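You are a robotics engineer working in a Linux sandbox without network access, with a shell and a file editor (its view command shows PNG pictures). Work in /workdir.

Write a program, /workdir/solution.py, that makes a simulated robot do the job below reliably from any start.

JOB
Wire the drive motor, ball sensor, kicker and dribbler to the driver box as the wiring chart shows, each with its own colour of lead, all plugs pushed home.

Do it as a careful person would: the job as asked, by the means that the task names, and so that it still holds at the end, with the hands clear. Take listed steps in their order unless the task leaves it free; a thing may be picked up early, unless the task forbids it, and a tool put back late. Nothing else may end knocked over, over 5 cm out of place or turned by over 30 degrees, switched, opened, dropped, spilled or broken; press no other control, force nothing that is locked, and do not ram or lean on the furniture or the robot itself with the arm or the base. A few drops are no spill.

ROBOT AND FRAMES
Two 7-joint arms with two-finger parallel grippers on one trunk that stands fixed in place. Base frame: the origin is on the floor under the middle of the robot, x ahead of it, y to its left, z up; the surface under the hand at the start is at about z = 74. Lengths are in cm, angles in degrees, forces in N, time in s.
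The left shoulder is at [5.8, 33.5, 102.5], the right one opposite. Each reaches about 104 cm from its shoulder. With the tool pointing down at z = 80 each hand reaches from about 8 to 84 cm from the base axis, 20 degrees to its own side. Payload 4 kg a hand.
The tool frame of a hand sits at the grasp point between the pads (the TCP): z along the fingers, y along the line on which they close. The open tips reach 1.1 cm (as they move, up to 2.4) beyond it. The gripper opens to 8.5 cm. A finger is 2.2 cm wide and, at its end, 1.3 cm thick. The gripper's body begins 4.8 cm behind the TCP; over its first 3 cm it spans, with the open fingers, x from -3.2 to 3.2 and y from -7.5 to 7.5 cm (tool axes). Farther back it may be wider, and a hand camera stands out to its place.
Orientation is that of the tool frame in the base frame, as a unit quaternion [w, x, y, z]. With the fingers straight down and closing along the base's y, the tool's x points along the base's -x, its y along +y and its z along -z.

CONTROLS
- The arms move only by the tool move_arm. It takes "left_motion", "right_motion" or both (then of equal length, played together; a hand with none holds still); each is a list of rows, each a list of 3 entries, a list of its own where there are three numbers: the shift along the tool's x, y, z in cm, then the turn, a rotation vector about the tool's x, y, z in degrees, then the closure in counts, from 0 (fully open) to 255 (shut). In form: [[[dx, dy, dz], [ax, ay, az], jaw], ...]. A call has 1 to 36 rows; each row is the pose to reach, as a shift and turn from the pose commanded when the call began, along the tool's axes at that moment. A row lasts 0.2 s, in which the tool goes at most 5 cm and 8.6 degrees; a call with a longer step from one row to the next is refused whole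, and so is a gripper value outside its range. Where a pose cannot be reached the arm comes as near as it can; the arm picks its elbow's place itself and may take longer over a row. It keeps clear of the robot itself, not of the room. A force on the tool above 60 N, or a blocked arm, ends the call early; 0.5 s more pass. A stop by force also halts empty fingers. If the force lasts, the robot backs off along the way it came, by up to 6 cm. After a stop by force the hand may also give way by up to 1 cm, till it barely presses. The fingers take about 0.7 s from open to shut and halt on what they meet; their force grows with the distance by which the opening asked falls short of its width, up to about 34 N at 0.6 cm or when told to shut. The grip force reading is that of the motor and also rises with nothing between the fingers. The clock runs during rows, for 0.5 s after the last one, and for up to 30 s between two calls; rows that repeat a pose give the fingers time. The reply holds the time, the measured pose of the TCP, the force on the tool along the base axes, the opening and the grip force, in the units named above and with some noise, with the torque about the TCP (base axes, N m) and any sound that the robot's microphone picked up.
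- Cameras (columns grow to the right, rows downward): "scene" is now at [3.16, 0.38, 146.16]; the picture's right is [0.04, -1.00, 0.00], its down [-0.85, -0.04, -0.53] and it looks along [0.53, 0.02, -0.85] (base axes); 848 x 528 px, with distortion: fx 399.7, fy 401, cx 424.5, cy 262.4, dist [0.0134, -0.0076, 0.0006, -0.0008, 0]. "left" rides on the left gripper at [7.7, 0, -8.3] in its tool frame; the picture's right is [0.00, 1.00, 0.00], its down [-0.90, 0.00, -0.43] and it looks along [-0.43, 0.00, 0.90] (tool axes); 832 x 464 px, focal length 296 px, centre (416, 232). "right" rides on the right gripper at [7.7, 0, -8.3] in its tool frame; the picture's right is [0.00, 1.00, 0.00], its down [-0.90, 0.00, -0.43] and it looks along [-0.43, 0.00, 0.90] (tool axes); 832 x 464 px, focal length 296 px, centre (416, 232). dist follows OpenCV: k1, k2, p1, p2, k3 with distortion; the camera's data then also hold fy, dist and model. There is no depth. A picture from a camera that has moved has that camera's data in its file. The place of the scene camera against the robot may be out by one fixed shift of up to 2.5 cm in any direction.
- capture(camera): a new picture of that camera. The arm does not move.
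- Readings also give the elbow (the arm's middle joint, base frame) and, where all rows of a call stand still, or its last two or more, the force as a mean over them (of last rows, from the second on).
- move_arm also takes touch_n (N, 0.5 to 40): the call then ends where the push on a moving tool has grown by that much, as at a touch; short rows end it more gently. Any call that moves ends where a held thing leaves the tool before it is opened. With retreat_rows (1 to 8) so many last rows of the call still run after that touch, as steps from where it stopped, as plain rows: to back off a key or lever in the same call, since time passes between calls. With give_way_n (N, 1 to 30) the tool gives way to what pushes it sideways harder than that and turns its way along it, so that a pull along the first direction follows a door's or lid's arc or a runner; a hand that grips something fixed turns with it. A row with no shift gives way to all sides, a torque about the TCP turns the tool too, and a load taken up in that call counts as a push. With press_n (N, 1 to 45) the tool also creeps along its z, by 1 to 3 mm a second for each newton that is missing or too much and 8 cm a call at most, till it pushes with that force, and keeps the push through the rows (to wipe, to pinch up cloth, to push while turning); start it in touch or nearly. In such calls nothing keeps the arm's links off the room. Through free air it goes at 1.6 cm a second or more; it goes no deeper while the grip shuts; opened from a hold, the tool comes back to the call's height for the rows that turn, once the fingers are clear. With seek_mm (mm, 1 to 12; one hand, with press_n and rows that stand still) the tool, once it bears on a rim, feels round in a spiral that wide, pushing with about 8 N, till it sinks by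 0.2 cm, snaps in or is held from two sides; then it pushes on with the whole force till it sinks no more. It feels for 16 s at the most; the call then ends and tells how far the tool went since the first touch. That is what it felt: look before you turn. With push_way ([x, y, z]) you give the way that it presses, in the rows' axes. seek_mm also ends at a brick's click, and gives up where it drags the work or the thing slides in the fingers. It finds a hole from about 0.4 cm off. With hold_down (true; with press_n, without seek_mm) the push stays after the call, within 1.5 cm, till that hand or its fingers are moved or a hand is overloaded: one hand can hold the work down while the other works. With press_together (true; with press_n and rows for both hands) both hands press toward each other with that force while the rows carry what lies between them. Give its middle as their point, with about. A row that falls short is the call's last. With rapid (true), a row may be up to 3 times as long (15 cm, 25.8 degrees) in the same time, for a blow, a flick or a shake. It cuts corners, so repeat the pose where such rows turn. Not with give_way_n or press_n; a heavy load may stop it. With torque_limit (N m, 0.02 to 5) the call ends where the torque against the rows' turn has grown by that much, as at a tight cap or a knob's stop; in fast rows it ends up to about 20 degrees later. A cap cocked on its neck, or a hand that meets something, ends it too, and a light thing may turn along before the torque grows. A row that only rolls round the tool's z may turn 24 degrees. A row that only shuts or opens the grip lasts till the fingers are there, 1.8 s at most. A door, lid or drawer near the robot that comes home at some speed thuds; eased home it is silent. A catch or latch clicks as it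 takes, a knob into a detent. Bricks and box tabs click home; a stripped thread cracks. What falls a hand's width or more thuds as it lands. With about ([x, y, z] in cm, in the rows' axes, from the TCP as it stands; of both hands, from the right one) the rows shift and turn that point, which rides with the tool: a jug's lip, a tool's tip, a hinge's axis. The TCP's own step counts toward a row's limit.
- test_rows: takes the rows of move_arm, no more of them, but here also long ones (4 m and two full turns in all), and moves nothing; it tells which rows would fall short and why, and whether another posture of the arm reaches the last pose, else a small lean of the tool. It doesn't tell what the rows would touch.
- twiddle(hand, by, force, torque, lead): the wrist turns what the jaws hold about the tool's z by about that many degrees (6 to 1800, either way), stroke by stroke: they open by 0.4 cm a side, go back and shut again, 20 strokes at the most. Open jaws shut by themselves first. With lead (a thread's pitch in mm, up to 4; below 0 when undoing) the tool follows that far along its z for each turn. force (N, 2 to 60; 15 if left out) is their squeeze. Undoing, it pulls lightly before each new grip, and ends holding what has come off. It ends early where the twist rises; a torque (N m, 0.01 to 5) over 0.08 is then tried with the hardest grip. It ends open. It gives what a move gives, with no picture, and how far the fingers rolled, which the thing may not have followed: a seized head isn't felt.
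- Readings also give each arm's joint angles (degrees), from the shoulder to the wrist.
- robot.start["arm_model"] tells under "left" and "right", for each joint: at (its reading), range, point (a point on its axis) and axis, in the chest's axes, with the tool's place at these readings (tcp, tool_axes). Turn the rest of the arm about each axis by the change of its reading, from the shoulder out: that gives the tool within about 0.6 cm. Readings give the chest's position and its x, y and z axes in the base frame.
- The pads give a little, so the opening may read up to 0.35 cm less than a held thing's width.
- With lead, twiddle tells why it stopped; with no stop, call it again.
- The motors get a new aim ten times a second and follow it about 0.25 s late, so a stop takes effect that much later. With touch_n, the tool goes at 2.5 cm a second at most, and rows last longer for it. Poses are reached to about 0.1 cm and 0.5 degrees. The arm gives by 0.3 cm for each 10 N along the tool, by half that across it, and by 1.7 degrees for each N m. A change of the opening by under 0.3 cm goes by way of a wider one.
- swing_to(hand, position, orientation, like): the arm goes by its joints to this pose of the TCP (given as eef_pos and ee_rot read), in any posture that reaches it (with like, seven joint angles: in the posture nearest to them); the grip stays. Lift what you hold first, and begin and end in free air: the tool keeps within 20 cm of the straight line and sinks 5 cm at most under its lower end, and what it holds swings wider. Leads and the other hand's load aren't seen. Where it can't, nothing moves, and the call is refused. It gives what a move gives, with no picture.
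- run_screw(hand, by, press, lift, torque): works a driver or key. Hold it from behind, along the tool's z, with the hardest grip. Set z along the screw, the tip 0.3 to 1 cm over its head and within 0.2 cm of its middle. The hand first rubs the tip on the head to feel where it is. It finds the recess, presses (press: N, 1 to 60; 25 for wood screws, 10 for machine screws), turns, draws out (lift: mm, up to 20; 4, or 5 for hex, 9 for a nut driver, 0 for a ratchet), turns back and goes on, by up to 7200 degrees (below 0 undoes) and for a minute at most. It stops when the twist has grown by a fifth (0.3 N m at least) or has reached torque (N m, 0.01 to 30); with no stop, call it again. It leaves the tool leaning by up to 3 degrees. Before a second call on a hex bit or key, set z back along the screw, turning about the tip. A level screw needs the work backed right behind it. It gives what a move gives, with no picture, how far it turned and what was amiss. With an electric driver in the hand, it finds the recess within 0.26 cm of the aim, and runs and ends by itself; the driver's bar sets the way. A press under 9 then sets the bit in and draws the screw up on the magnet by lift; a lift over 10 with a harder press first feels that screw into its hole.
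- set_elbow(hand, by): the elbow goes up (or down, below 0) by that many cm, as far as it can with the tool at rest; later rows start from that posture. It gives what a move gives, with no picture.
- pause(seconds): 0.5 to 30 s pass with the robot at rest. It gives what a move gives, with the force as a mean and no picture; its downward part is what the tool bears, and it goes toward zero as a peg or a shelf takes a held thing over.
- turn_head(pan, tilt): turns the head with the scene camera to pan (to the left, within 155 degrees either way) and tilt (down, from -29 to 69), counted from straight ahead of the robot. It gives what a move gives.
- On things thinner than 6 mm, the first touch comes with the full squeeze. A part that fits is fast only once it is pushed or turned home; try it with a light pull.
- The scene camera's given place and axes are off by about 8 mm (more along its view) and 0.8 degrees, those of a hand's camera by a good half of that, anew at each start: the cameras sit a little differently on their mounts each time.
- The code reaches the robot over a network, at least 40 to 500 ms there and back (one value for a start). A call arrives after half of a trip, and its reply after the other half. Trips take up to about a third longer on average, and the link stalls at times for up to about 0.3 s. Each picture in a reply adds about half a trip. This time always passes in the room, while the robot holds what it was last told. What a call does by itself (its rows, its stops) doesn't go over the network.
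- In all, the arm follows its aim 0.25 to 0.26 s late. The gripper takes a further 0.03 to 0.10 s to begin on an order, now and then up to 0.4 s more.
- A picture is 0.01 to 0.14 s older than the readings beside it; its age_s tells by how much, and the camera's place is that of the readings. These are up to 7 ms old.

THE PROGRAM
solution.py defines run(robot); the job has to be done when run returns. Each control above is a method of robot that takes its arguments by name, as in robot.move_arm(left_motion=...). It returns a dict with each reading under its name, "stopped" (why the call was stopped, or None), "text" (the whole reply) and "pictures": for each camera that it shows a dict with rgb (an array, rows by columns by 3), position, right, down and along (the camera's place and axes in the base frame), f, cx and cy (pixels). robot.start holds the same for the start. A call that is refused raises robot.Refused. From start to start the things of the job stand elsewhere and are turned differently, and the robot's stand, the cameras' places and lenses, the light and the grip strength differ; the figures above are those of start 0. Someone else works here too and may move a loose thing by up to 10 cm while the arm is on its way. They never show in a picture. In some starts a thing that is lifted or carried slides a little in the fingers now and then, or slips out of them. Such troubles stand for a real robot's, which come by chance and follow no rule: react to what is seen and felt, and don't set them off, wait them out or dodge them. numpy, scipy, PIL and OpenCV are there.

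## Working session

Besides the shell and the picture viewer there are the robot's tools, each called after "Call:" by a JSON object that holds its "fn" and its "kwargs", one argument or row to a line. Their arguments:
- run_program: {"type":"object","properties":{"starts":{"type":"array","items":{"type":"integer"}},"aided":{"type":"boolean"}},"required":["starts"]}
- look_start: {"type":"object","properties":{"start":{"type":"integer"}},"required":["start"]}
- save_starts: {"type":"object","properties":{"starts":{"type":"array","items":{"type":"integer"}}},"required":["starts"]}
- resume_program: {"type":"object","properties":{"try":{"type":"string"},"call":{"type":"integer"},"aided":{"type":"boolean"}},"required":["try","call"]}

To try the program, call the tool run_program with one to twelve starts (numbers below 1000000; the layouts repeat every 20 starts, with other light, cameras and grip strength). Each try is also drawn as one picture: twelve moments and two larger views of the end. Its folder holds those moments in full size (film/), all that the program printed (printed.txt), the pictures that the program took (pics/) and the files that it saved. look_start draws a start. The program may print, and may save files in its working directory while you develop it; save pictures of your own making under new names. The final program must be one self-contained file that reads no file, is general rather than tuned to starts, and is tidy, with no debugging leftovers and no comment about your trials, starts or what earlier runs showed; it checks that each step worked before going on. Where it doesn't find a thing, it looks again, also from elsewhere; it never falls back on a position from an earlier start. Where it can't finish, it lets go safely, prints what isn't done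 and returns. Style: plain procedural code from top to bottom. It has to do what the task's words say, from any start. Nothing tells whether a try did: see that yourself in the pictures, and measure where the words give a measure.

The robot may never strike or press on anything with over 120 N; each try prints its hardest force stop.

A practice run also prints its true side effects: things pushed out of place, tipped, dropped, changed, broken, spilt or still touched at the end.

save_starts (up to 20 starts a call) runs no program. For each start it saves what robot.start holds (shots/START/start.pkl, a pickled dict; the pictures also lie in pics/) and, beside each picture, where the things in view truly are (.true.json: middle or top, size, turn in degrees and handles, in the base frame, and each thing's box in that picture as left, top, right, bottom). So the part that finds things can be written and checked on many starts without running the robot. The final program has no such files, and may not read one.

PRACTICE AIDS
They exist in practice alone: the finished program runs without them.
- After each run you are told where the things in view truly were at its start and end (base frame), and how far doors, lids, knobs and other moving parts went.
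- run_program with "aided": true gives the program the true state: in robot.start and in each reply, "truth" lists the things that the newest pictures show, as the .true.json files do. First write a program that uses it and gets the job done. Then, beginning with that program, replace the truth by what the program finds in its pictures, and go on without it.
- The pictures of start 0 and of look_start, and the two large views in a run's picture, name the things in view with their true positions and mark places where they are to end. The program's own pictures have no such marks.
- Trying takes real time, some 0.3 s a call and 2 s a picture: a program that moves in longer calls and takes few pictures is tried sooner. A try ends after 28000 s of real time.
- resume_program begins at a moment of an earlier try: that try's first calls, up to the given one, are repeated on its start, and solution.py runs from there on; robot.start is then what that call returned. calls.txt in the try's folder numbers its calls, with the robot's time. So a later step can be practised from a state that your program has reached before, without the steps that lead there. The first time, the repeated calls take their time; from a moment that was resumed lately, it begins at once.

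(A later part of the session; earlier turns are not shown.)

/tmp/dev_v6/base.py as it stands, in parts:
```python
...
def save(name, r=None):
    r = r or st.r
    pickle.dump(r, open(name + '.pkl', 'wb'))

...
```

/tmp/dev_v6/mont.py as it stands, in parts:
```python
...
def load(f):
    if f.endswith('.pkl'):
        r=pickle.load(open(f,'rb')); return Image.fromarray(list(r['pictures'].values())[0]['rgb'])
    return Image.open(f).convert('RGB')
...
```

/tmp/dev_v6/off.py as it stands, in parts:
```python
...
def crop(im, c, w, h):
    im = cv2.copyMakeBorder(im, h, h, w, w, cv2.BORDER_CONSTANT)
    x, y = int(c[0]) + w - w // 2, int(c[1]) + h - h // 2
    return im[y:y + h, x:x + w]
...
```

```bash
cd /workdir; sed -n 1200,1760p solution.py
```

```text
    A lead that is plugged in at both ends is pulled away from the plugs that wait their turn.
    There is one pull for each hand and each way to turn the fingers.
    """
    def so_far(values):
        return np.maximum.accumulate(values)

    chain, loose = scene.leads[colour].chain, loose_ends(scene, colour)
    balls, distances = other_leads(scene, colour), np.arange(2.0, 29.0, 2.0)[:, None]
    yaws, rates = np.array(list(product(range(0, 360, 15), (-2.0, 0.0, 2.0)))).T
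    shifts, turns = distances[..., None] * [heading(yaw) for yaw in yaws], distances * rates
    chains, goals = slide(chain, link, shifts, turns, loose), chain[link:link + 2].mean(0) + shifts
    brushes = so_far(excess(crowding(balls, chains, 2.0) - crowding(balls, chain, 2.0)))
    overhang = so_far(excess(off_table(chains) - np.maximum(off_table(chain), -3)))
    least = np.clip(2 * job.drags[colour], 3, 15)       # bolder when earlier drags have not helped
    costs = (0.05 * distances + 0.01 * np.abs(turns) + 0.3 * crowding(balls, goals, 5.0)
             + 0.8 * so_far(crowding(balls[balls[:, 2] > DRAG_HEIGHT - 0.5], goals, 2.0))
             + 0.4 * np.abs(bending(chains) - bending(chain)).sum(-1)
             + brushes.mean(-1) + 0.3 * overhang.max(-1)
             + 0.5 * excess(chains[..., 3:-3, 0].max(-1) + 2)
             + 99 * ((goals[..., 0] > -7) | (off_table(goals) > -5))
             + 9 * (np.linalg.norm((chains - chain)[..., [0, -1], :], axis=-1).max(-1) < least))
    for end, way, length in ((0, 1, link + 0.5), (-1, -1, LINKS - link - 0.5)):
        if loose[end]:
            sockets = free_sockets(job, scene, colour)
            costs += (0.8 * brushes[..., end] + 2 * overhang[..., end]
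                      + awkwardness(job, scene, colour, chains[..., ::way, :], earlier, sockets))
        else:
            taut = np.linalg.norm(goals - chain[end], axis=-1) - length * LEAD_LENGTH / LINKS
            costs += 2 * excess(taut + 5) + 99 * (length < 4)
    if not any(loose):
        waiting = np.vstack([plug_balls(plug) for plug in waiting_plugs(job, scene)])
        costs += 2 * (crowding(waiting, chains, 5.0) - crowding(waiting, chain, 5.0)).sum(-1)
    pulls = []
    for hand, rate in product(job.hands, np.unique(rates)):
        totals = np.where(rates == rate, costs + 2 * out_of_reach(hand, goals), np.inf)
        best = np.unravel_index(totals.argmin(), totals.shape)
        pulls.append((shifts[best], turns[best], totals[best]))
    return pulls


def trouble_for_mate(job, scene, plug, socket):
    """How awkwardly a lead's other end will lie once this plug has been carried to a socket."""
    chain = scene.leads[plug.colour].chain
    if np.linalg.norm(chain[-1] - plug.centre) < np.linalg.norm(chain[0] - plug.centre):
        chain = chain[::-1]
    (x, y, _), (_, socket_y, _) = plug.centre, SOCKETS[socket]
    yaw = yaw_of(plug.axes[:, 0])
    stops = np.array([[x, y, 0], [min(x, -8), y, 0], [-8, socket_y, -yaw], [-2, socket_y, -yaw]])
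    steps = np.vstack([np.linspace(start, stop, count)
                       for start, stop, count in zip(stops, stops[1:], (4, 24, 4))])[:, None]
    chains = slide(chain, 0, (steps - stops[0]) * [1, 1, 0], steps[..., 2], (True, True))
    chains = chains[:, 0, ::-1]
    left = [other for other in job.wiring[plug.colour] if other != socket]
    return (awkwardness(job, scene, plug.colour, chains[-1], [], left)
            + excess(off_table(chains[:, 0]).max() + 8))


def resting_place(job, scene, plug, hand):
    """The best place for this hand to lay a lead's last plug, on its way to the socket."""
    middle = SOCKETS[job.wiring[plug.colour], 1].mean()
    places = plane_points(np.array([-15, middle, PLUG_HALF[2]]), Y, X, 18, 7, 1.0).reshape(-1, 3)
    balls = other_leads(scene, plug.colour)
    costs = (crowding(balls, places, 6.0) + 0.3 * crowding(balls, places - 4 * X, 4.0)
             + out_of_the_way(job, free_sockets(job, scene, plug.colour), places)
             + out_of_reach(hand, places, 2.0) + 0.03 * np.abs(places[:, 1] - middle))
    return places[costs.argmin()]


def free_sockets(job, scene, colour):
    return [socket for socket in job.wiring[colour] if socket not in scene.seats]


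def not_home(job, scene):
    """The sockets whose plug stands out. Once all are in, each is also held against the others."""
    gaps = {socket: stands_out(plug) for socket, plug in scene.seats.items()}
    limit = np.median(list(gaps.values())) + 0.05 if len(gaps) == len(SOCKETS) else HOME_WITHIN
    return [socket for socket, gap in gaps.items()
            if gap > HOME_WITHIN or (gap > limit and socket not in job.pushed_again)]


def waiting_plugs(job, scene):
    return scene.loose + [scene.seats[socket] for socket in not_home(job, scene)]


def loose_mates(scene, plug):
    return [other for other in scene.loose if other.colour == plug.colour and other is not plug]


# ---------------------------------------------------------------- taking and carrying a lead

def hover_over(job, hand, grip):
    """Bring the open fingers over a grip, keeping out from over the rig; gives a view or None."""
    place = grip.place - HOVER * tool_axes(grip.angles)[:, 2]
    hand.jaw = jaw_for(grip.gap)
    rise(job, hand, 16)
    if (travel(job, hand, [min(place[0], -10), place[1], 18], grip.angles)
            and move(job, hand, [(place, grip.angles)], step=2.0, settle=1)):
        return mark_leads(look(job, hand))
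    return None


def come_down(job, hand, grip, allowance):
    """Lower the open fingers along the tool onto a grip; False if they stop short of it."""
    hand.jaw = jaw_for(grip.gap)
    along = tool_axes(grip.angles)[:, 2]
    if (move(job, hand, [(grip.place - (HOVER - 1) * along, grip.angles)])
            and line_up(job, hand, grip.place - 2.2 * along, grip.angles, touch_n=4)):
        move(job, hand, [(grip.place, grip.angles)], step=0.25, settle=1, touch_n=3)
    return tool_pose(job, hand)[0][2] < grip.place[2] + allowance


def shut_on(job, hand, width):
    """Shut in two stages, the second only if nothing wider than expected is in the fingers."""
    first = set_gap(job, hand, width + 0.15)
    if first > width + 0.27 or np.linalg.norm(reading(job, hand, 'force')) > 7:
        return False
    set_gap(job, hand, 0)
    return holds(job, hand, width)


def holds(job, hand, width):
    return -0.31 < reading(job, hand, 'finger_gap') - width < 0.2


def let_go(job, hand, gap):
    set_gap(job, hand, gap)
    shift_by(job, hand, 7 * Z, step=1.5, settle=1)


def hold_of(plug, tcp, axes):
    """How a plug lies in the tool frame once the fingers have shut on it."""
    along = plug.axes[:, 0] @ axes
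    lean = np.degrees(np.arctan2(along[2], -along[0]))
    return new_plug(plug.colour, (plug.centre - tcp) @ axes * [1, 0, 1], tool_axes((0, lean, 0)).T)


def held_plug(job, hand, hold):
    tcp, axes = tool_pose(job, hand)
    return new_plug(hold.colour, tcp + axes @ hold.centre, axes @ hold.axes)


def pose_for(hold, centre, nose_up=0.0):
    """The tool's pose that puts the held plug here, pointing at the sockets but for nose_up."""
    along, to_pin = hold.axes[:, 0], PLUG_HALF[0] + PIN[hold.colour] / 2
    angles = np.array([0, np.degrees(np.arctan2(along[2], -along[0])) + nose_up, 0])
    return centre + to_pin * X - tool_axes(angles) @ on_plug(hold, to_pin * X), angles


def look_closer(job, step):
    """Hover over a step's grip and map the table anew; gives the scene, or None."""
    view = hover_over(job, step.hand, step.grip)
    return view and map_table([view, *step.scene.views], job.wiring)


def take_plug(job, step):
    """Look at the step's plug closely and grip it; gives how it lies in the tool frame, or None."""
    hand, scene = step.hand, look_closer(job, step)
    plug = scene and next((plug for plug in all_plugs(scene) if plug.colour == step.colour
                           and within(step.plug, plug.centre, 1.0)), None)
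    if plug is None:
        return None
    seen = fit_plug(scene.views[:1], plug, (0.4, 0.4, 0.04, 3, 2, 5), (0.5, 0.25, 0.12))
    if seen.quality < CLEARLY_SEEN or plug.axes[:, 0] @ step.plug.axes[:, 0] < 0.9:
        return None
    plug.centre, plug.axes = seen.centre, seen.axes
    grip = best_grip(hand, hand.flipped, bound_for(plug_grips(scene, plug), step.goal))
    if grip is None or abs(grip.angles[0] - current_angles(job, hand)[0]) > 40:
        return None
    if come_down(job, hand, grip, 0.35) and shut_on(job, hand, PLUG_WIDTH):
        return hold_of(plug, *tool_pose(job, hand))
    let_go(job, hand, grip.gap)
    return None


def unhook(job, step):
    """Draw the gripped plug back from under any cable that its pin would lift along."""
    balls, (place, axes) = obstacles(step.scene, step.plug), tool_pose(job, step.hand)
    near = distance_to_path(balls, on_plug(step.plug, np.outer((1.2, 2.6), X))) < 1.0
    shift = 0.15 * Z - 2.5 * heading(yaw_of(step.plug.axes[:, 0]))
    if np.any(balls[near, 2] > 0.4) and rig_clearance(place + shift, axes, PLUG_WIDTH) > 0.3:
        shift_by(job, step.hand, shift, settle=1, touch_n=TUG)


def before_socket(colour, socket):
    return home(socket) - (PIN[colour] + STANDOFF) * X


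def carry(job, hand, place, angles):
    """Bring what is held to this pose, going low over the table; False if its lead is caught."""
    start, start_angles = tool_pose(job, hand)[0], current_angles(job, hand)
    stops = [(np.r_[start[:2], min(start[2] + 1.5, CARRY_HEIGHT)], start_angles),
             ([min(start[0], -8), start[1], CARRY_HEIGHT], start_angles)]
    above = np.r_[place[:2], CARRY_HEIGHT]
    return (move(job, hand, stops, touch_n=TUG)
            and travel(job, hand, np.minimum(above, [-8, 99, 99]), angles, touch_n=TUG)
            and move(job, hand, [(above, angles), (place, angles)], touch_n=TUG))


def slacken(job, hand):
    """Yield sideways to a taut lead till it no longer pulls."""
    for _ in range(6):
        pull = felt(job, hand)
        if np.linalg.norm(pull) < 2.5:
            break
        shift = unit(pull) * [1, 1, 0]
        shift[0] = min(shift[0], max(-6 - tool_pose(job, hand)[0][0], 0))
        shift_by(job, hand, shift, settle=2)


def set_down(job, hand, height):
    """Lower what is held till it touches, or the hand is down to this height, and let it go."""
    if reading(job, hand, 'finger_gap') > 0.07:
        slacken(job, hand)
        shift_by(job, hand, min(height - tool_pose(job, hand)[0][2], 0) * Z, step=0.4, touch_n=3)
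        slacken(job, hand)
    let_go(job, hand, max(CABLE_GAP, reading(job, hand, 'finger_gap') + 1.2))


def lay_down(job, hand, place, angles):
    """Bring the held plug over this pose of the hand and set it down; True if it got there."""
    carried = holds(job, hand, PLUG_WIDTH)
    if reading(job, hand, 'finger_gap') > 0.07:
        slacken(job, hand)
        carried &= carry(job, hand, np.array([min(place[0], -8), place[1], 6]), angles)
    set_down(job, hand, place[2] + 0.2)
    return carried


def pass_on(job, step):
    """Take a loose plug and lay it down where the other hand can reach it; True if it got there."""
    if take_plug(job, step) is None:
        return False
    unhook(job, step)
    return lay_down(job, step.hand, step.grip.end, step.grip.end_angles)


def drag(job, step):
    """Pull a lead over the table by its cable; True if it was pulled all the way."""
    hand, scene, planned = step.hand, look_closer(job, step), step.grip
    if scene is None or step.colour not in scene.leads:
        return False
    grip = best_grip(hand, hand.flipped, [
        changed(grip, end=grip.place + planned.end - planned.place, turn=planned.turn,
                cost=grip.cost + 0.5 * np.linalg.norm(grip.point - planned.point))
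        for grip in cable_grips(scene, step.colour)
        if np.linalg.norm(grip.point - planned.point) < 2.0
        and abs(wrapped(grip.angles[0] - planned.angles[0])) < 40
        and depth_inside(scene.views[0], step.colour, grip.point[None])[0] > 0.05])
    if grip is None or abs(grip.angles[0] - planned.angles[0]) > 40 or not clear_of_rig(grip):
        return False
    if not (come_down(job, hand, grip, 0.2) and shut_on(job, hand, 2 * CABLE_RADIUS)):
        let_go(job, hand, CABLE_GAP)
        return False
    balls = other_leads(scene, step.colour)
    passed = distance_to_path(balls, np.linspace(grip.place, grip.end, 6)) < 2.5
    top = np.percentile(np.r_[balls[passed, 2], 0], 97) + 1.2
    lift = max(np.clip(top + TIP, DRAG_HEIGHT + TIP, CARRY_HEIGHT) - grip.place[2], 1) * Z
    arch = 10 * hangs_over_edge(step.scene, step.colour) * Z      # helps a plug up over the edge
    stops = [(grip.place + lift, grip.angles),
             ((grip.place + grip.end) / 2 + lift + arch, grip.angles + [grip.turn / 2, 0, 0]),
             (grip.end + lift, grip.angles + [grip.turn, 0, 0])]
    pulled = move(job, hand, stops, touch_n=TUG) and holds(job, hand, 2 * CABLE_RADIUS)
    set_down(job, hand, TIP + 0.6)
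    return pulled


# ---------------------------------------------------------------- pushing a plug home

def see_hold(job, hand, hold):
    """How the plug lies in the tool frame by a new picture, or None if it does not show well."""
    view, guess = look(job, hand), held_plug(job, hand, hold)
    plug = fit_plug([view], guess, (0.3, 0.03, 0.3, 0.5, 8, 0.5), (0.8, 0.4, 0.2, 0.1))
    seen = hold_of(plug, *tool_pose(job, hand))
    return seen if plug.quality > CLEARLY_SEEN else None


def short_of_home(job, hand, hold):
    return stands_out(held_plug(job, hand, hold))


def snapped(job):
    return 'snap' in job.now['text']


def feel_in(job, hand, force):
    """Let the held plug's pin feel its way into the socket and push it; True if it snaps home."""
    way = X @ tool_pose(job, hand)[1]
    send_rows(job, hand, [[[0, 0, 0], [0, 0, 0], hand.jaw]] * 3, press_n=force, seek_mm=5,
              push_way=way.tolist())
    return snapped(job)


def press_home(job, hand, hold):
    """Push on a plug whose pin is in, keeping it straight and free of side forces.

    It is pushed till it bears firmly on the socket's face. True if it is heard to snap in.
    """
    straight = tool_axes(pose_for(hold, SOCKETS[0])[1])
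    shift, firm, is_in = np.zeros(3), 0, False
    for _ in range(14):
        axes = tool_pose(job, hand)[1]
        turn = Rotation.from_matrix(axes.T @ straight).as_rotvec(degrees=True)
        turn /= max(np.linalg.norm(turn) / 7, 1)
        send_rows(job, hand, [[(shift @ axes).tolist(), turn.tolist(), hand.jaw]] * 3,
                  about=on_plug(hold, 1.6 * X).tolist())
        force = felt(job, hand)
        is_in |= snapped(job)
        firm += is_in or (force[0] < -20 and short_of_home(job, hand, hold) < HOME_WITHIN)
        if firm == 4:
            break
        shift = 0.25 * (force[0] > -20) * X + 0.8 * GIVE * force * [0, 1, 1]
    return is_in


def relieve(job, hand):
    """Give way till the hand no longer presses on what it holds."""
    for _ in range(3):
        force = felt(job, hand) @ tool_pose(job, hand)[1]
        if np.linalg.norm(force) > 3:
            send_rows(job, hand, [[(GIVE * force).tolist(), [0, 0, 0], hand.jaw]] * 2)


def insert(job, hand, hold, socket):
    """Line the held plug up with its socket and push it home; True if it goes in."""
    standoff = before_socket(hold.colour, socket)
    for force in (18, 20, 24):
        hold = see_hold(job, hand, hold) if holds(job, hand, PLUG_WIDTH) else None
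        if hold is None or not fits_at_socket(hold):
            break
        line_up(job, hand, *pose_for(hold, standoff, NOSE_UP[hold.colour]), touch_n=TUG)
        shift_by(job, hand, (STANDOFF - 0.1) * X, step=0.1, touch_n=3)
        is_in = feel_in(job, hand, force)
        if is_in or (short_of_home(job, hand, hold) < PIN[hold.colour] - 0.3
                     and press_home(job, hand, hold)):
            return True
        relieve(job, hand)
        shift_by(job, hand, (standoff[0] - held_plug(job, hand, hold).centre[0]) * X, step=0.3)
    return False


def release_in_socket(job, step):
    """Let the plug go without disturbing it; True if it then shows home."""
    relieve(job, step.hand)
    let_go(job, step.hand, RELEASE_GAP)
    plug = seated([look(job, step.hand)], step.colour, step.socket)
    return plug is not None and stands_out(plug) < HOME_WITHIN


def plug_in(job, step):
    """Take a loose plug, bring it to its socket and push it home; True if it shows home."""
    hand = step.hand
    hold = take_plug(job, step)
    if hold is None:
        return False
    unhook(job, step)
    if (carry(job, hand, *pose_for(hold, before_socket(hold.colour, step.socket)))
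            and insert(job, hand, hold, step.socket)):
        return release_in_socket(job, step)
    lay_down(job, hand, step.grip.place, step.grip.angles)
    return False


def push_again(job, step):
    """Take a plug that stands in its socket and push it fully home; True if it shows home."""
    hold = take_plug(job, step)
    if hold is None:
        return False
    press_home(job, step.hand, hold)
    job.pushed_again.add(step.socket)
    return release_in_socket(job, step)


# ---------------------------------------------------------------- the job

def survey(job, hand, aside):
    """Map the table from three places, set off by so much towards the hand's own side."""
    take_over(job, hand)
    rise(job, hand, 18)
    hand.jaw, views = 0, []
    middle = np.array([-18.0, aside * hand.side, 33.0])
    across = np.copysign(15, tool_pose(job, hand)[0][1] - middle[1]) * Y
    ahead = middle + [14, 0, -1]
    while ahead[0] > -16 and joint_room(hand, [(ahead, (0, -15, 0))], hand.flipped) <= 3:
        ahead[0] -= 2
    for place, lean in ((middle + across, 1), (ahead, -15), (middle - across, 1)):
        travel(job, hand, place, (0, lean, 0), step=4.0, settle=1)
        views.append(mark_leads(look(job, hand)))
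    return map_table(views, job.wiring)


def work_order(job, scene):
    """The colours: finished and begun leads first, then the rest from the rig's middle outwards."""
    def rank(colour):
        plugs = [plug for plug in scene.loose if plug.colour == colour]
        return (len(free_sockets(job, scene, colour)), np.abs(SOCKETS[job.wiring[colour], 1]).max(),
                sum(abs(to_base(job.hands[0], plug.centre)[1]) + 99 * hemmed_in(plug)
                    for plug in plugs))

    return sorted(job.wiring, key=rank)


def steps_with(job, step, grips):
    """For each arm and posture, this step with the best of these grips and what it then costs.

    A grip costs more near one that went wrong before, and with a change of arm or posture.
    """
    steps = []
    for hand, flipped in product(job.hands, (True, False)):
        grip = best_grip(hand, flipped, [changed(grip, cost=grip.cost + sum(
            2.5 + 0.7 * (failed.hand is hand) + 0.7 * (failed.socket == step.socket)
            for failed in job.setbacks if np.linalg.norm(grip.place - failed.grip.place) < 2.5))
            for grip in grips], margin=6)
        if grip:
            cost = step.cost + grip.cost + 0.3 * hand.parked + 0.8 * (flipped != hand.flipped)
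            steps.append(changed(step, hand=hand, flipped=flipped, grip=grip, cost=cost))
    return steps


def plug_steps(job, action, scene, cost, plug, grips, socket, goal):
    step = SimpleNamespace(action=action, scene=scene, cost=cost, colour=plug.colour, plug=plug,
                           socket=socket, goal=goal)
    return steps_with(job, step, bound_for(grips, goal))


def plugging_steps(job, scene, cost, plug):
    """The ways to plug this end in; dearer where they twist the lead or misplace its other end.

    If no one hand can bring a lead's last plug to its socket, the ways to pass it on.
    """
    if plug.quality < CLEARLY_SEEN:
        return []
    grips, sockets, steps = plug_grips(scene, plug), free_sockets(job, scene, plug.colour), []
    cost += 2 * (1 - plug.quality) + 4 * runs_under(scene, plug)
    for socket in sockets:
        extra = 0.04 * np.linalg.norm(SOCKETS[socket] - plug.centre)
        for mate in loose_mates(scene, plug):
            mate_left, socket_left = (np.array([mate.centre, SOCKETS[socket]])
                                      - plug.centre) @ plug.axes[:, 1] > 0
            extra += (2 * (mate_left == (socket == sockets[0])) + 1.5 * (mate_left == socket_left)
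                      + min(0.4 * trouble_for_mate(job, scene, plug, socket), 4))
        steps += plug_steps(job, plug_in, scene, cost + extra, plug, grips, socket, home(socket))
    if len(sockets) == 1 and not steps:
        for hand in job.hands:
            goal = resting_place(job, scene, plug, hand)
            steps += plug_steps(job, pass_on, scene, cost + 2, plug, grips, None, goal)
    return steps


def dragging_steps(job, scene, cost, colour, earlier):
    """The ways to drag a lead so that its loose plugs come to lie better."""
    grips = cable_grips(scene, colour)
    pulls = {link: plan_pulls(job, scene, colour, link, earlier)
             for link in {grip.link for grip in grips}}
    grips = [changed(grip, end=grip.place + shift, turn=turn, cost=grip.cost + 0.7 * trouble)
             for grip in grips for shift, turn, trouble in pulls[grip.link] if trouble < 99]
    step = SimpleNamespace(action=drag, scene=scene, colour=colour, socket=None,
                           cost=cost + 2 * job.drags[colour])
    return steps_with(job, step, list(filter(clear_of_rig, grips)))


def next_step(job, scene):
    """The thing to do that promises the least trouble, or None.

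    A finished lead hangs over the table like a fence. So the leads are wired one at a time, and
    those whose plugs lie where an earlier one will hang are drawn aside first, from the top down.
    A lead that hangs over the table's edge comes before all else: one end is plugged in so that
    it cannot fall, then the other is drawn up. A finished lead is moved only as a last resort.
    """
    steps, choices, order = [], [], work_order(job, scene)
    for socket in not_home(job, scene):
        plug = scene.seats[socket]
        steps += plug_steps(job, push_again, scene, 6, plug, plug_grips(scene, plug), socket,
                            home(socket))
    unfinished = [colour for colour in order
                  if free_sockets(job, scene, colour) and colour in scene.leads]
    stacked = [pair for pair in permutations(unfinished, 2) if lies_on(scene.views, *pair)]
    covered = [lower for upper, lower in stacked if (lower, upper) not in stacked]
    for rank, colour in enumerate(unfinished):
        plugs = [plug for plug in scene.loose if plug.colour == colour]
        plugging, dragging = 12 + 12 * rank, 17 + 12 * rank
        if hangs_over_edge(scene, colour):
            plugging, dragging = -40, -25
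        elif any(inside_loops(job, unfinished[:rank], plug.centre, LOOP_MARGIN)
                 or (hemmed_in(plug) and len(plugs) > 1) for plug in plugs):
            dragging = rank + 15 * (colour in covered)
        choices += [(plugging, plugging_steps, plug) for plug in plugs]
        choices.append((dragging, dragging_steps, colour, order[:order.index(colour)]))
    if waiting_plugs(job, scene):
        choices += [(80, dragging_steps, colour, []) for colour in order
                    if not free_sockets(job, scene, colour)]
    for cost, make_steps, *more in sorted(choices, key=lambda choice: choice[0]):
        if all(cost < step.cost for step in steps):
            steps += make_steps(job, scene, cost, *more)
    return min(steps, key=lambda step: step.cost, default=None)


def wire(job):
    """Look, take the best step and look again, till all plugs are home."""
    hand, idle = min(job.hands, key=lambda hand: hand.parked), 0
    for steps_left in range(MOST_STEPS, -1, -1):
        job.scene = survey(job, hand, 5 * idle)
        if len(job.scene.seats) == len(SOCKETS) and not not_home(job, job.scene):
            return
        if not steps_left:
            raise Unfinished('too many attempts')
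        step = next_step(job, job.scene)
        idle = 0 if step else idle + 1
        if idle > 3:
            raise Unfinished('nothing that is left can be seen and gripped')
        if step is None:
            hand = next(other for other in job.hands if other is not hand)
            continue
        hand = step.hand
        print(f'{hand.name} hand: {step.action.__name__.replace("_", " ")}, {step.colour} lead')
        take_over(job, hand, step.flipped)
        job.drags[step.colour] += step.action is drag
        if step.action is not push_again:
            job.pushed_again.clear()
        if not step.action(job, step):
            print('  that did not work; looking again')
            job.setbacks.append(changed(step, scene=None))


def report_undone(job):
    if job.scene is None:
        print('No lead is plugged in.')
        return
    for colour, sockets in job.wiring.items():
        for socket in sockets:
            if socket not in job.scene.seats:
                print(f'Socket {socket + 1} from the left lacks its {colour} plug.')
            elif socket in not_home(job, job.scene):
                print(f'The {colour} plug in socket {socket + 1} from the left is not fully home.')


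def run(robot):
    hands = [new_hand('left', 1, robot.start), new_hand('right', -1, robot.start)]
    job = SimpleNamespace(robot=robot, now=robot.start, hands=hands, scene=None, setbacks=[],
                          drags=Counter(), pushed_again=set())
    try:
        job.wiring = read_chart(job, [view for hand in job.hands for view in calibrate(job, hand)])
        for colour, (first, second) in job.wiring.items():
            print(f'The {colour} lead joins sockets {first + 1} and {second + 1} from the left.')
        wire(job)
        print('All eight plugs are home.')
    except Unfinished as reason:
        print(f'Not done: {reason}.')
        report_undone(job)
    for hand in job.hands:
        park(job, hand)
```

```bash
cd /workdir; python3 -c "
from PIL import Image
L=[('125','465_left'),('125','487_left'),('126','545_left'),('126','570_left'),('120','517_right'),('120','540_right')]
ims=[Image.open(f'runs/027_start{s}/pics/{n}.png').crop((266,110,566,290)).resize((750,450),Image.LANCZOS) for s,n in L]
W,H=ims[0].size
o=Image.new('RGB',(W*2,H*3))
for i,m in enumerate(ims): o.paste(m,((i%2)*W,(i//2)*H))
o.save('/tmp/v027.png')
"
```

```text
(no output)
```

View /tmp/v027.png

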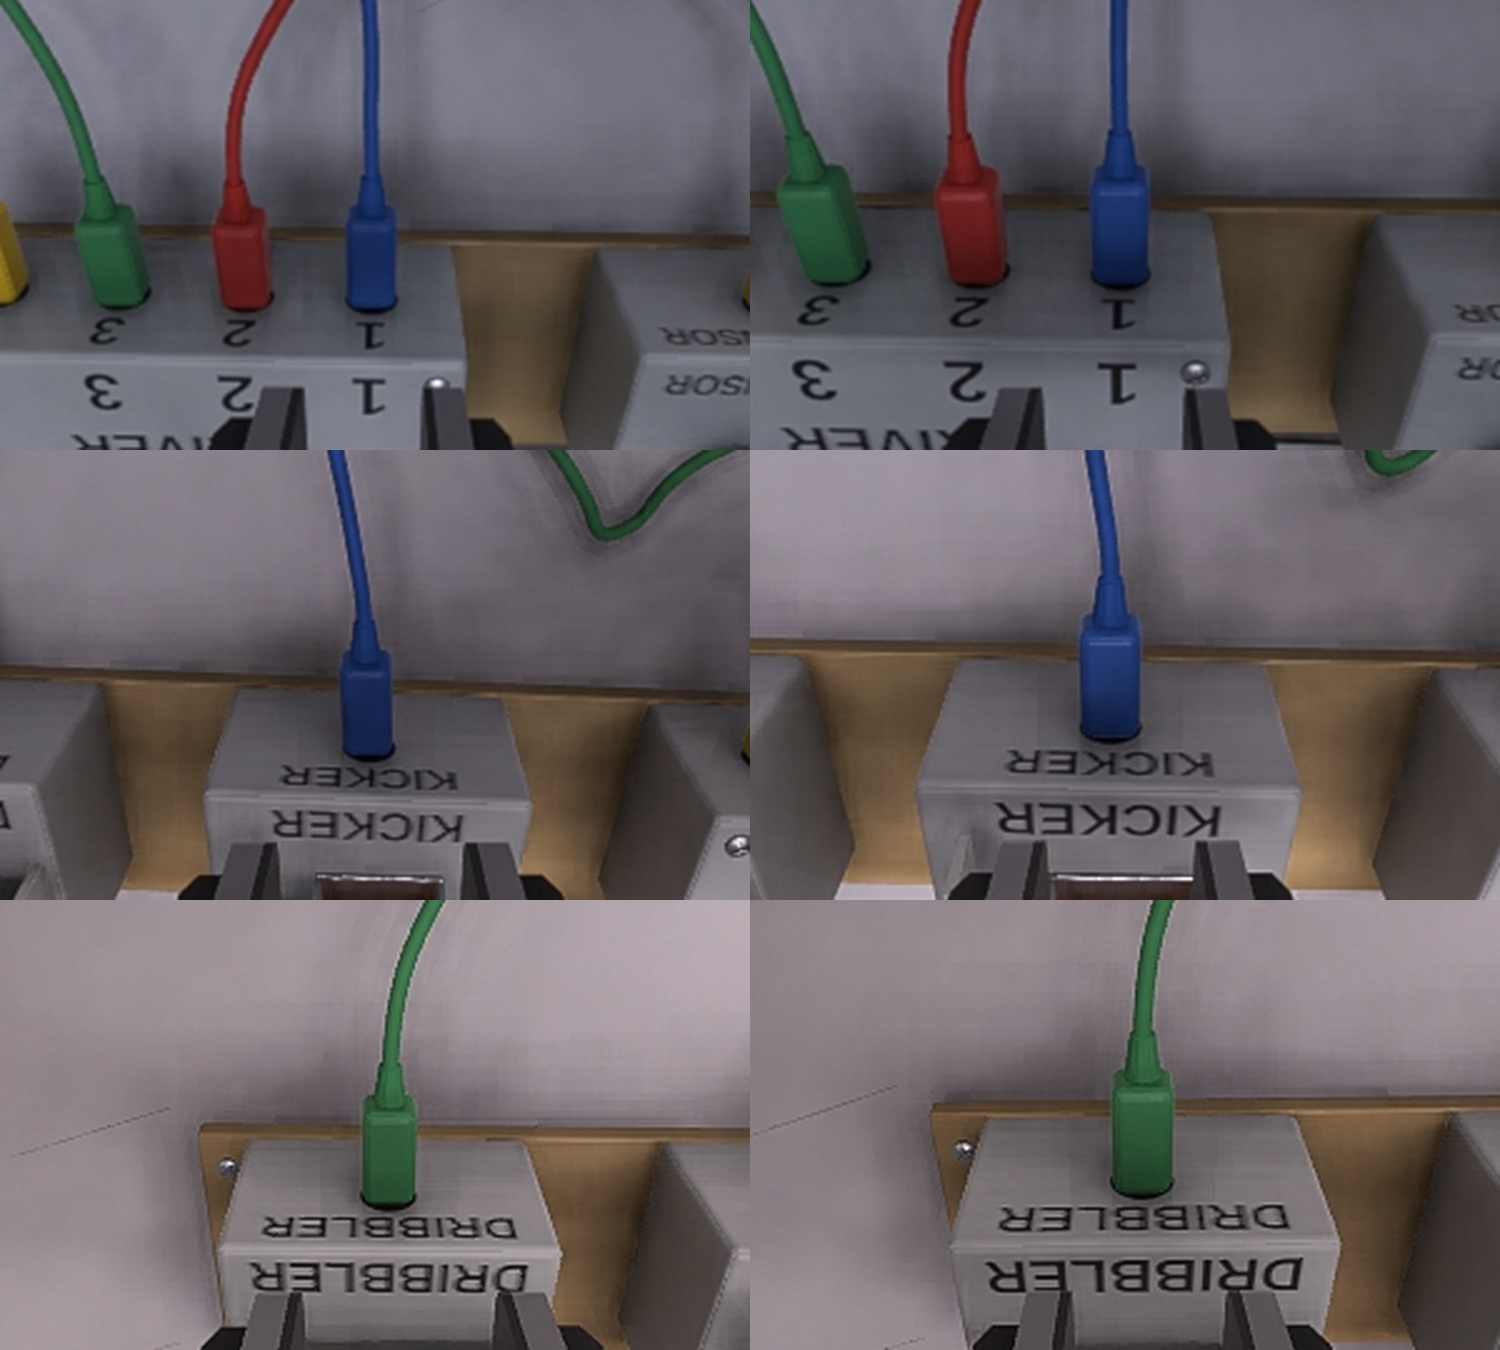

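```bash
cd /workdir; cat > /tmp/seq.py <<'E'
import sys,re,glob,json,os
run=sys.argv[1]
calls=[l.split() for l in open(f'runs/{run}/calls.txt') if re.match(r'\s*\d+ ',l)]
pics=sorted(glob.glob(f'runs/{run}/pics/*.json'))
pics=[p for p in pics if not os.path.basename(p).startswith('000')]
caps=[c for c in calls if c[3]=='capture']
print(len(pics),len(caps))
prev=0
for c,p in zip(caps,pics):
    j=json.load(open(p))
    pos=j.get('position')
    print(c[0],c[1],'moves',int(c[0])-prev-1,os.path.basename(p)[:-5],[round(v) for v in pos])
    prev=int(c[0])
E
python3 /tmp/seq.py 027_start122 | sed -n '1p;16,95p' | paste - - | cut -c1-150; head -c 600 runs/027_start122/pics/0*_left.json | head -30
```

```text
98 98	61 127.0 moves 3 078_right [35, 5, 101]
65 132.3 moves 3 082_right [23, 20, 115]	68 135.8 moves 2 086_right [40, 5, 116]
71 139.4 moves 2 089_right [23, -10, 115]	81 161.3 moves 9 101_left [46, 42, 94]
93 185.3 moves 11 115_left [23, 20, 115]	95 187.6 moves 1 117_left [40, 5, 116]
97 189.9 moves 1 120_left [23, -10, 115]	101 206.2 moves 3 125_left [30, -7, 94]
115 236.0 moves 13 141_left [23, -10, 115]	117 238.5 moves 1 143_left [40, 5, 116]
120 242.3 moves 2 147_left [23, 20, 115]	126 258.4 moves 5 154_left [32, 20, 94]
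141 289.1 moves 14 171_left [23, 20, 115]	143 291.5 moves 1 173_left [40, 5, 116]
145 293.8 moves 1 175_left [23, -10, 115]	151 308.0 moves 5 182_left [35, 41, 92]
167 343.2 moves 15 200_left [23, 20, 115]	169 346.2 moves 1 202_left [40, 5, 116]
171 348.8 moves 1 204_left [23, -10, 115]	181 369.4 moves 9 215_right [45, -16, 92]
195 397.8 moves 13 231_right [36, 0, 87]	204 410.7 moves 8 240_right [38, 0, 94]
207 414.3 moves 2 243_right [23, -10, 115]	210 417.9 moves 2 246_right [40, 5, 116]
212 420.2 moves 1 249_right [23, 20, 115]	217 430.5 moves 4 254_right [32, -14, 92]
230 467.0 moves 12 269_right [35, 22, 87]	240 480.6 moves 9 279_right [37, 22, 94]
243 485.1 moves 2 282_right [23, 20, 115]	245 487.6 moves 1 284_right [40, 5, 116]
247 490.1 moves 1 286_right [23, -10, 115]	254 504.6 moves 6 294_left [36, 38, 92]
263 530.8 moves 8 304_left [37, 10, 87]	271 542.5 moves 7 312_left [39, 10, 95]
274 546.9 moves 2 315_left [23, 20, 115]	276 549.3 moves 1 317_left [40, 5, 116]
278 552.0 moves 1 319_left [23, -10, 115]	283 564.1 moves 4 325_left [29, 20, 94]
298 599.2 moves 14 341_left [23, 20, 115]	300 601.6 moves 1 343_left [40, 5, 116]
302 603.9 moves 1 345_left [23, -10, 115]	305 611.7 moves 2 348_left [29, 11, 96]
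318 639.1 moves 12 362_left [23, 20, 115]	320 641.7 moves 1 364_left [40, 5, 116]
322 644.2 moves 1 366_left [23, -10, 115]	327 653.2 moves 4 371_left [34, 15, 92]
338 688.2 moves 10 383_left [36, -12, 87]	348 701.3 moves 9 394_left [39, -12, 95]
351 705.0 moves 2 397_left [23, -10, 115]	354 708.6 moves 2 400_left [40, 5, 116]
357 712.3 moves 2 403_left [23, 20, 115]	363 725.5 moves 5 409_left [34, 17, 92]
369 739.4 moves 5 416_left [23, 20, 115]	371 741.9 moves 1 418_left [40, 5, 116]
373 744.3 moves 1 420_left [23, -10, 115]	376 751.6 moves 2 423_left [25, 4, 95]
390 776.6 moves 13 438_left [23, -10, 115]	392 778.9 moves 1 440_left [40, 5, 116]
394 781.2 moves 1 442_left [23, 20, 115]	399 793.1 moves 4 447_left [32, 7, 92]
412 824.8 moves 12 461_left [36, 7, 87]	420 837.2 moves 7 469_left [38, 6, 95]
423 841.0 moves 2 472_left [23, 20, 115]	425 843.3 moves 1 474_left [40, 5, 116]
427 845.7 moves 1 476_left [23, -10, 115]	433 856.5 moves 5 482_left [26, 14, 93]
446 893.4 moves 12 496_left [37, 35, 87]	454 904.3 moves 7 504_left [38, 35, 94]
458 909.6 moves 3 509_left [23, 20, 115]	460 911.9 moves 1 511_left [39, 5, 116]
462 914.2 moves 1 513_left [24, -10, 115]	471 931.2 moves 8 522_right [33, -26, 92]
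483 958.6 moves 11 535_right [36, -25, 87]	491 969.7 moves 7 543_right [38, -25, 95]
494 973.3 moves 2 546_right [23, -10, 115]	496 975.6 moves 1 548_right [40, 5, 116]
498 977.9 moves 1 550_right [23, 20, 115]	513 1015.0 moves 14 566_left [26, -26, 92]
523 1043.2 moves 9 576_left [37, 3, 87]	
==> runs/027_start122/pics/000_left.json <==
{"position": [32.31, 22.59, 119.42], "right": [0.0003, 1.0, -0.0002], "down": [0.9028, -0.0002, 0.4301], "along": [0.4301, -0.0003, -0.9028], "f": 295.6, "cx": 416.0, "cy": 232.0, "age_s": 0.028}
==> runs/027_start122/pics/018_left.json <==
{"position": [26.36, 6.0, 105.77], "right": [0.0043, 1.0, -0.0014], "down": [0.5974, -0.0015, 0.802], "along": [0.802, -0.0042, -0.5974], "f": 295.6, "cx": 416.0, "cy": 232.0, "age_s": 0.046}
==> runs/027_start122/pics/022_left.json <==
{"position": [25.79, 19.54, 101.67], "right": [0.3077, 0.9514, -0.0036], "down": [0.6914, -0.221, 0.6879], "along": [0.6537, -0.2141, -0.7258], "f": 295.6, "cx": 416.0, "cy": 232.0, "age_s": 0.027}
==> runs/027_start122/pics/024_left.json <==
{"position": [30.39, 21.97, 93.48], "right": [-0.2588, 0.9659, 0.0009], "down": [0.7025, 0.1876, 0.6865], "along": [0.6629, 0.1782, -0.7272], "f": 295.6, "cx": 416.0, "cy": 232.0, "age_s": 0.045}
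==> runs/027_start122/pics/027_left.json <==
{"position": [32.2, 18.88, 98.41], "right": [0.0026, 1.0, 0.0027], "down": [0.9016, -0.0036, 0.4327], "along": [0.4327, 0.0013, -0.9016], "f": 295.6, "cx": 416.0, "cy": 232.0, "age_s": 0.04}
==> runs/027_start122/pics/029_left.json <==
{"position": [31.24, 18.78, 91.47], "right": [0.6151, 0.7885, -0.0052], "down": [0.5743, -0.4434, 0.6881], "along": [0.5403, -0.4263, -0.7255], "f": 295.6, "cx": 416.0, "cy": 232.0, "age_s": 0.035}
==> runs/027_start122/pics/032_left.json <==
{"position": [31.29, 6.62, 91.33], "right": [-0.6193, 0.7852, -0.0027], "down": [0.5664, 0.4491, 0.691], "along": [0.5438, 0.4264, -0.7227], "f": 295.6, "cx": 416.0, "cy": 232.0, "age_s": 0.044}
==> runs/027_start122/pics/034_left.json <==
{"position": [28.96, 6.78, 87.77], "right": [0.0068, 1.0, 0.0025], "down": [0.526, -0.0057, 0.8504], "along": [0.8504, -0.0046, -0.526], "f": 295.6, "cx": 416.0, "cy": 232.0, "age_s": 0.039}
```

View /workdir/runs/027_start122/film.png

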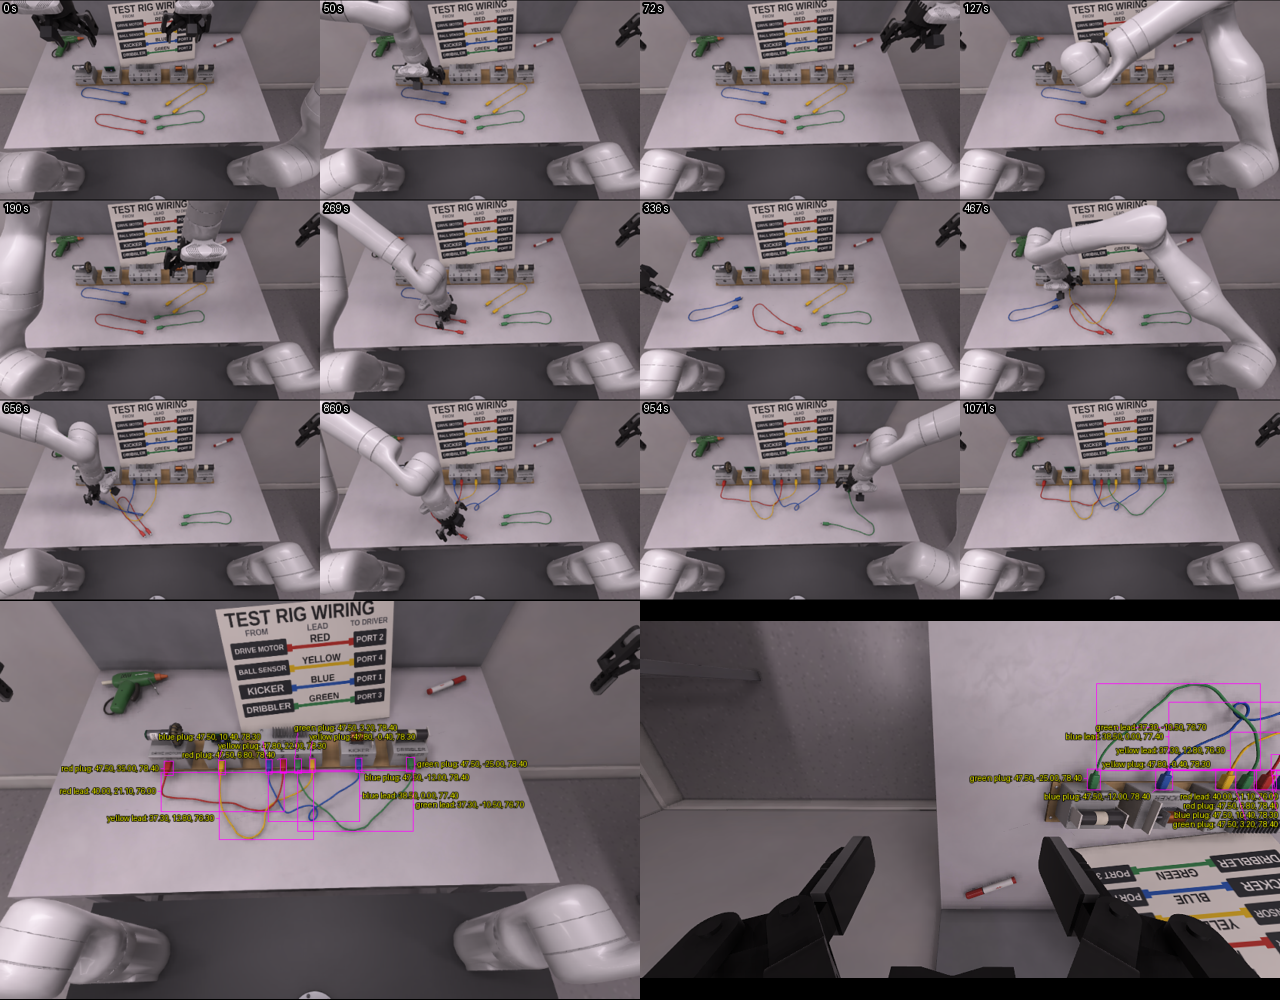

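```bash
cd /workdir; sed -n '82,95p;364,371p' runs/027_start122/calls.txt; python3 -c "
from PIL import Image
ims=[Image.open(f'runs/027_start122/pics/{n}.png') for n in ('082_right','115_left','101_left','409_left','403_left','416_left')]
W,H=ims[0].size
o=Image.new('RGB',(W*2,H*3))
for i,m in enumerate(ims): o.paste(m,((i%2)*W,(i//2)*H))
o.save('/tmp/v122.png')
"
```

```text
82 165.2 s move_arm
83 168.3 s move_arm
84 170.8 s move_arm
85 172.2 s move_arm
86 173.5 s move_arm
87 175.3 s move_arm
88 176.7 s move_arm
89 179.2 s move_arm
90 180.8 s set_elbow
91 183.4 s move_arm
92 185.2 s set_elbow
93 185.3 s capture
94 187.6 s move_arm
95 187.6 s capture
364 730.5 s move_arm
365 733.2 s move_arm
366 735.1 s set_elbow
367 737.9 s move_arm
368 739.4 s set_elbow
369 739.4 s capture
370 741.8 s move_arm
371 741.9 s capture
```

View /tmp/v122.png

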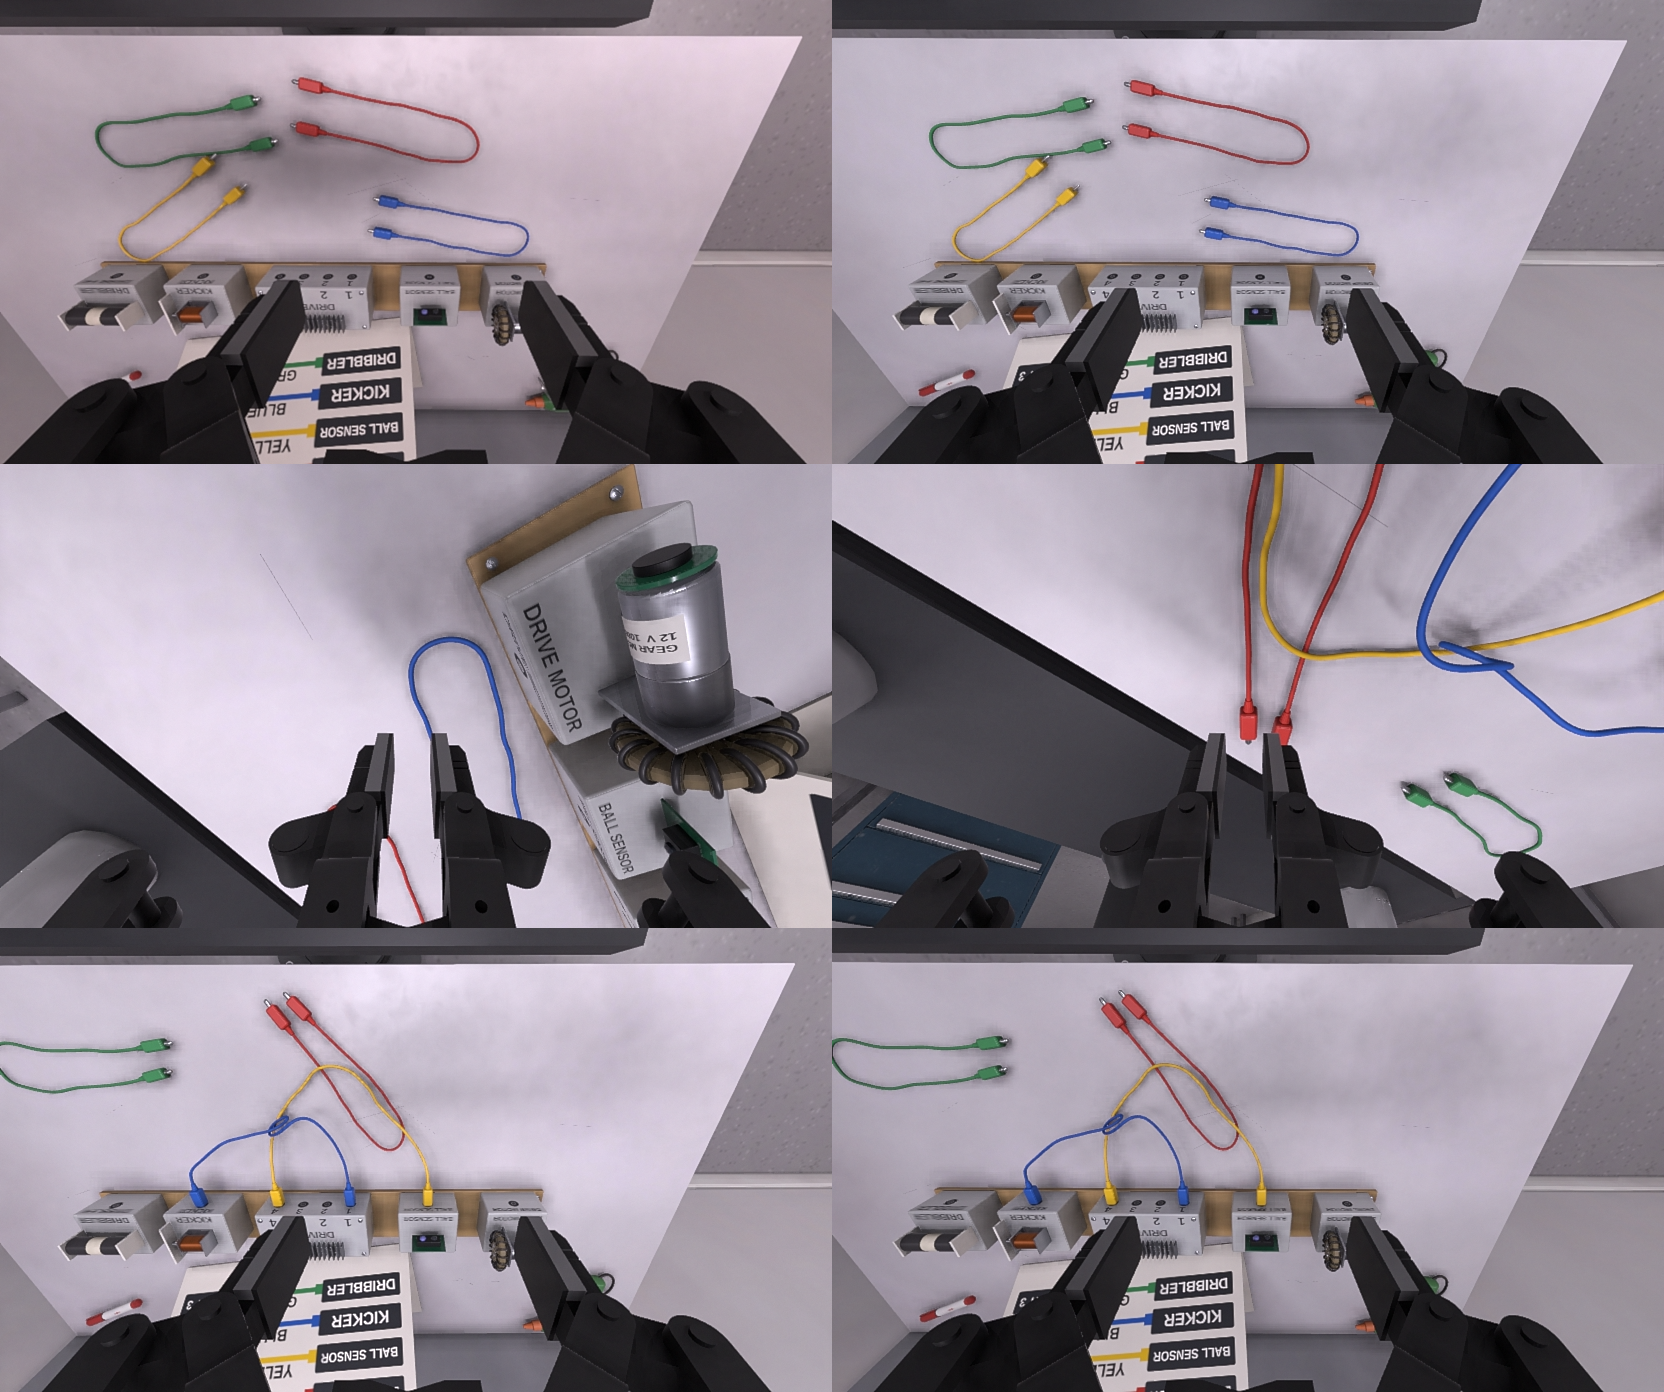

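```bash
cd /workdir; cat > /tmp/steps.py <<'E'
import sys,re,glob,json,os
run=sys.argv[1]
calls=[l.split() for l in open(f'runs/{run}/calls.txt') if re.match(r'\s*\d+ ',l)]
pics=[p for p in sorted(glob.glob(f'runs/{run}/pics/*.json')) if not os.path.basename(p).startswith('000')]
caps=[c for c in calls if c[3]=='capture']
rows=[(int(c[0]),float(c[1]),os.path.basename(p)[:-5],json.load(open(p))['position'][2]) for c,p in zip(caps,pics)]
first=next(i for i in range(len(rows)-2) if all(r[3]>112 for r in rows[i:i+3]))
rows=rows[first:]
groups=[];i=0
while i<len(rows):
    s=rows[i:i+3]; i+=3; near=[]
    while i<len(rows) and rows[i][3]<112: near.append(rows[i]); i+=1
    groups.append((s,near))
lines=[l.rstrip() for l in open(f'runs/{run}/printed.txt')]
steps=[]
for l in lines:
    if ' hand: ' in l: steps.append([l,True])
    elif 'did not work' in l: steps[-1][1]=False
print(run,len(groups),len(steps))
for k,(l,ok) in enumerate(steps):
    if not ok:
        s,near=groups[k]; n=groups[k+1][0]
        print(' ',l,'| before',[r[2] for r in s],'| near',[r[2] for r in near],'| after',[r[2] for r in n],'| calls after last near',n[0][0]-(near[-1][0] if near else s[-1][0])-1)
E
for r in 026_start113 026_start115 026_start116; do python3 /tmp/steps.py $r; done; grep -l "push again" runs/02[67]_*/printed.txt
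```

```text
026_start113 16 15
  right hand: drag, yellow lead | before ['075_right', '077_right', '080_right'] | near ['086_right'] | after ['103_right', '107_right', '109_right'] | calls after last near 13
026_start115 17 16
  right hand: plug in, green lead | before ['462_left', '465_left', '468_left'] | near ['477_right'] | after ['487_right', '489_right', '491_right'] | calls after last near 8
  right hand: plug in, green lead | before ['487_right', '489_right', '491_right'] | near ['496_right'] | after ['506_right', '508_right', '510_right'] | calls after last near 9
026_start116 25 24
  right hand: drag, blue lead | before ['345_right', '347_right', '349_right'] | near ['353_right'] | after ['363_right', '365_right', '367_right'] | calls after last near 8
  right hand: plug in, red lead | before ['363_right', '365_right', '367_right'] | near ['377_right'] | after ['380_right', '382_right', '384_right'] | calls after last near 2
  left hand: drag, blue lead | before ['416_right', '419_right', '422_right'] | near ['432_left'] | after ['443_left', '445_left', '447_left'] | calls after last near 9
  left hand: drag, red lead | before ['496_left', '498_left', '500_left'] | near ['506_left'] | after ['518_left', '520_left', '522_left'] | calls after last near 11
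  left hand: drag, blue lead | before ['665_right', '667_right', '669_right'] | near ['680_left'] | after ['684_left', '686_left', '688_left'] | calls after last near 3
runs/026_start115/printed.txt
runs/026_start118/printed.txt
runs/027_start120/printed.txt
runs/027_start125/printed.txt
runs/027_start126/printed.txt
```

```bash
cd /workdir; python3 -c "
from PIL import Image, ImageDraw
L=[('113','077_right','107_right'),('115','465_left','489_right'),('115','489_right','508_right'),('116','347_right','365_right'),('116','419_right','445_left'),('116','498_left','520_left')]
o=Image.new('RGB',(1664,3*330))
for k,(s,a,b) in enumerate(L):
    for j,n in enumerate((a,b)):
        m=Image.open(f'runs/026_start{s}/pics/{n}.png').convert('RGB').crop((150,0,700,300)).resize((416,227),Image.LANCZOS) if 0 else Image.open(f'runs/026_start{s}/pics/{n}.png').convert('RGB').crop((130,0,700,300)).resize((416,219),Image.LANCZOS)
        ImageDraw.Draw(m).text((3,3),f'{s} {n}',fill=(255,0,0))
        o.paste(m,((k%2)*832+j*416,(k//2)*225))
o.crop((0,0,1664,675)).save('/tmp/vfail.png')
"
```

```text
(no output)
```

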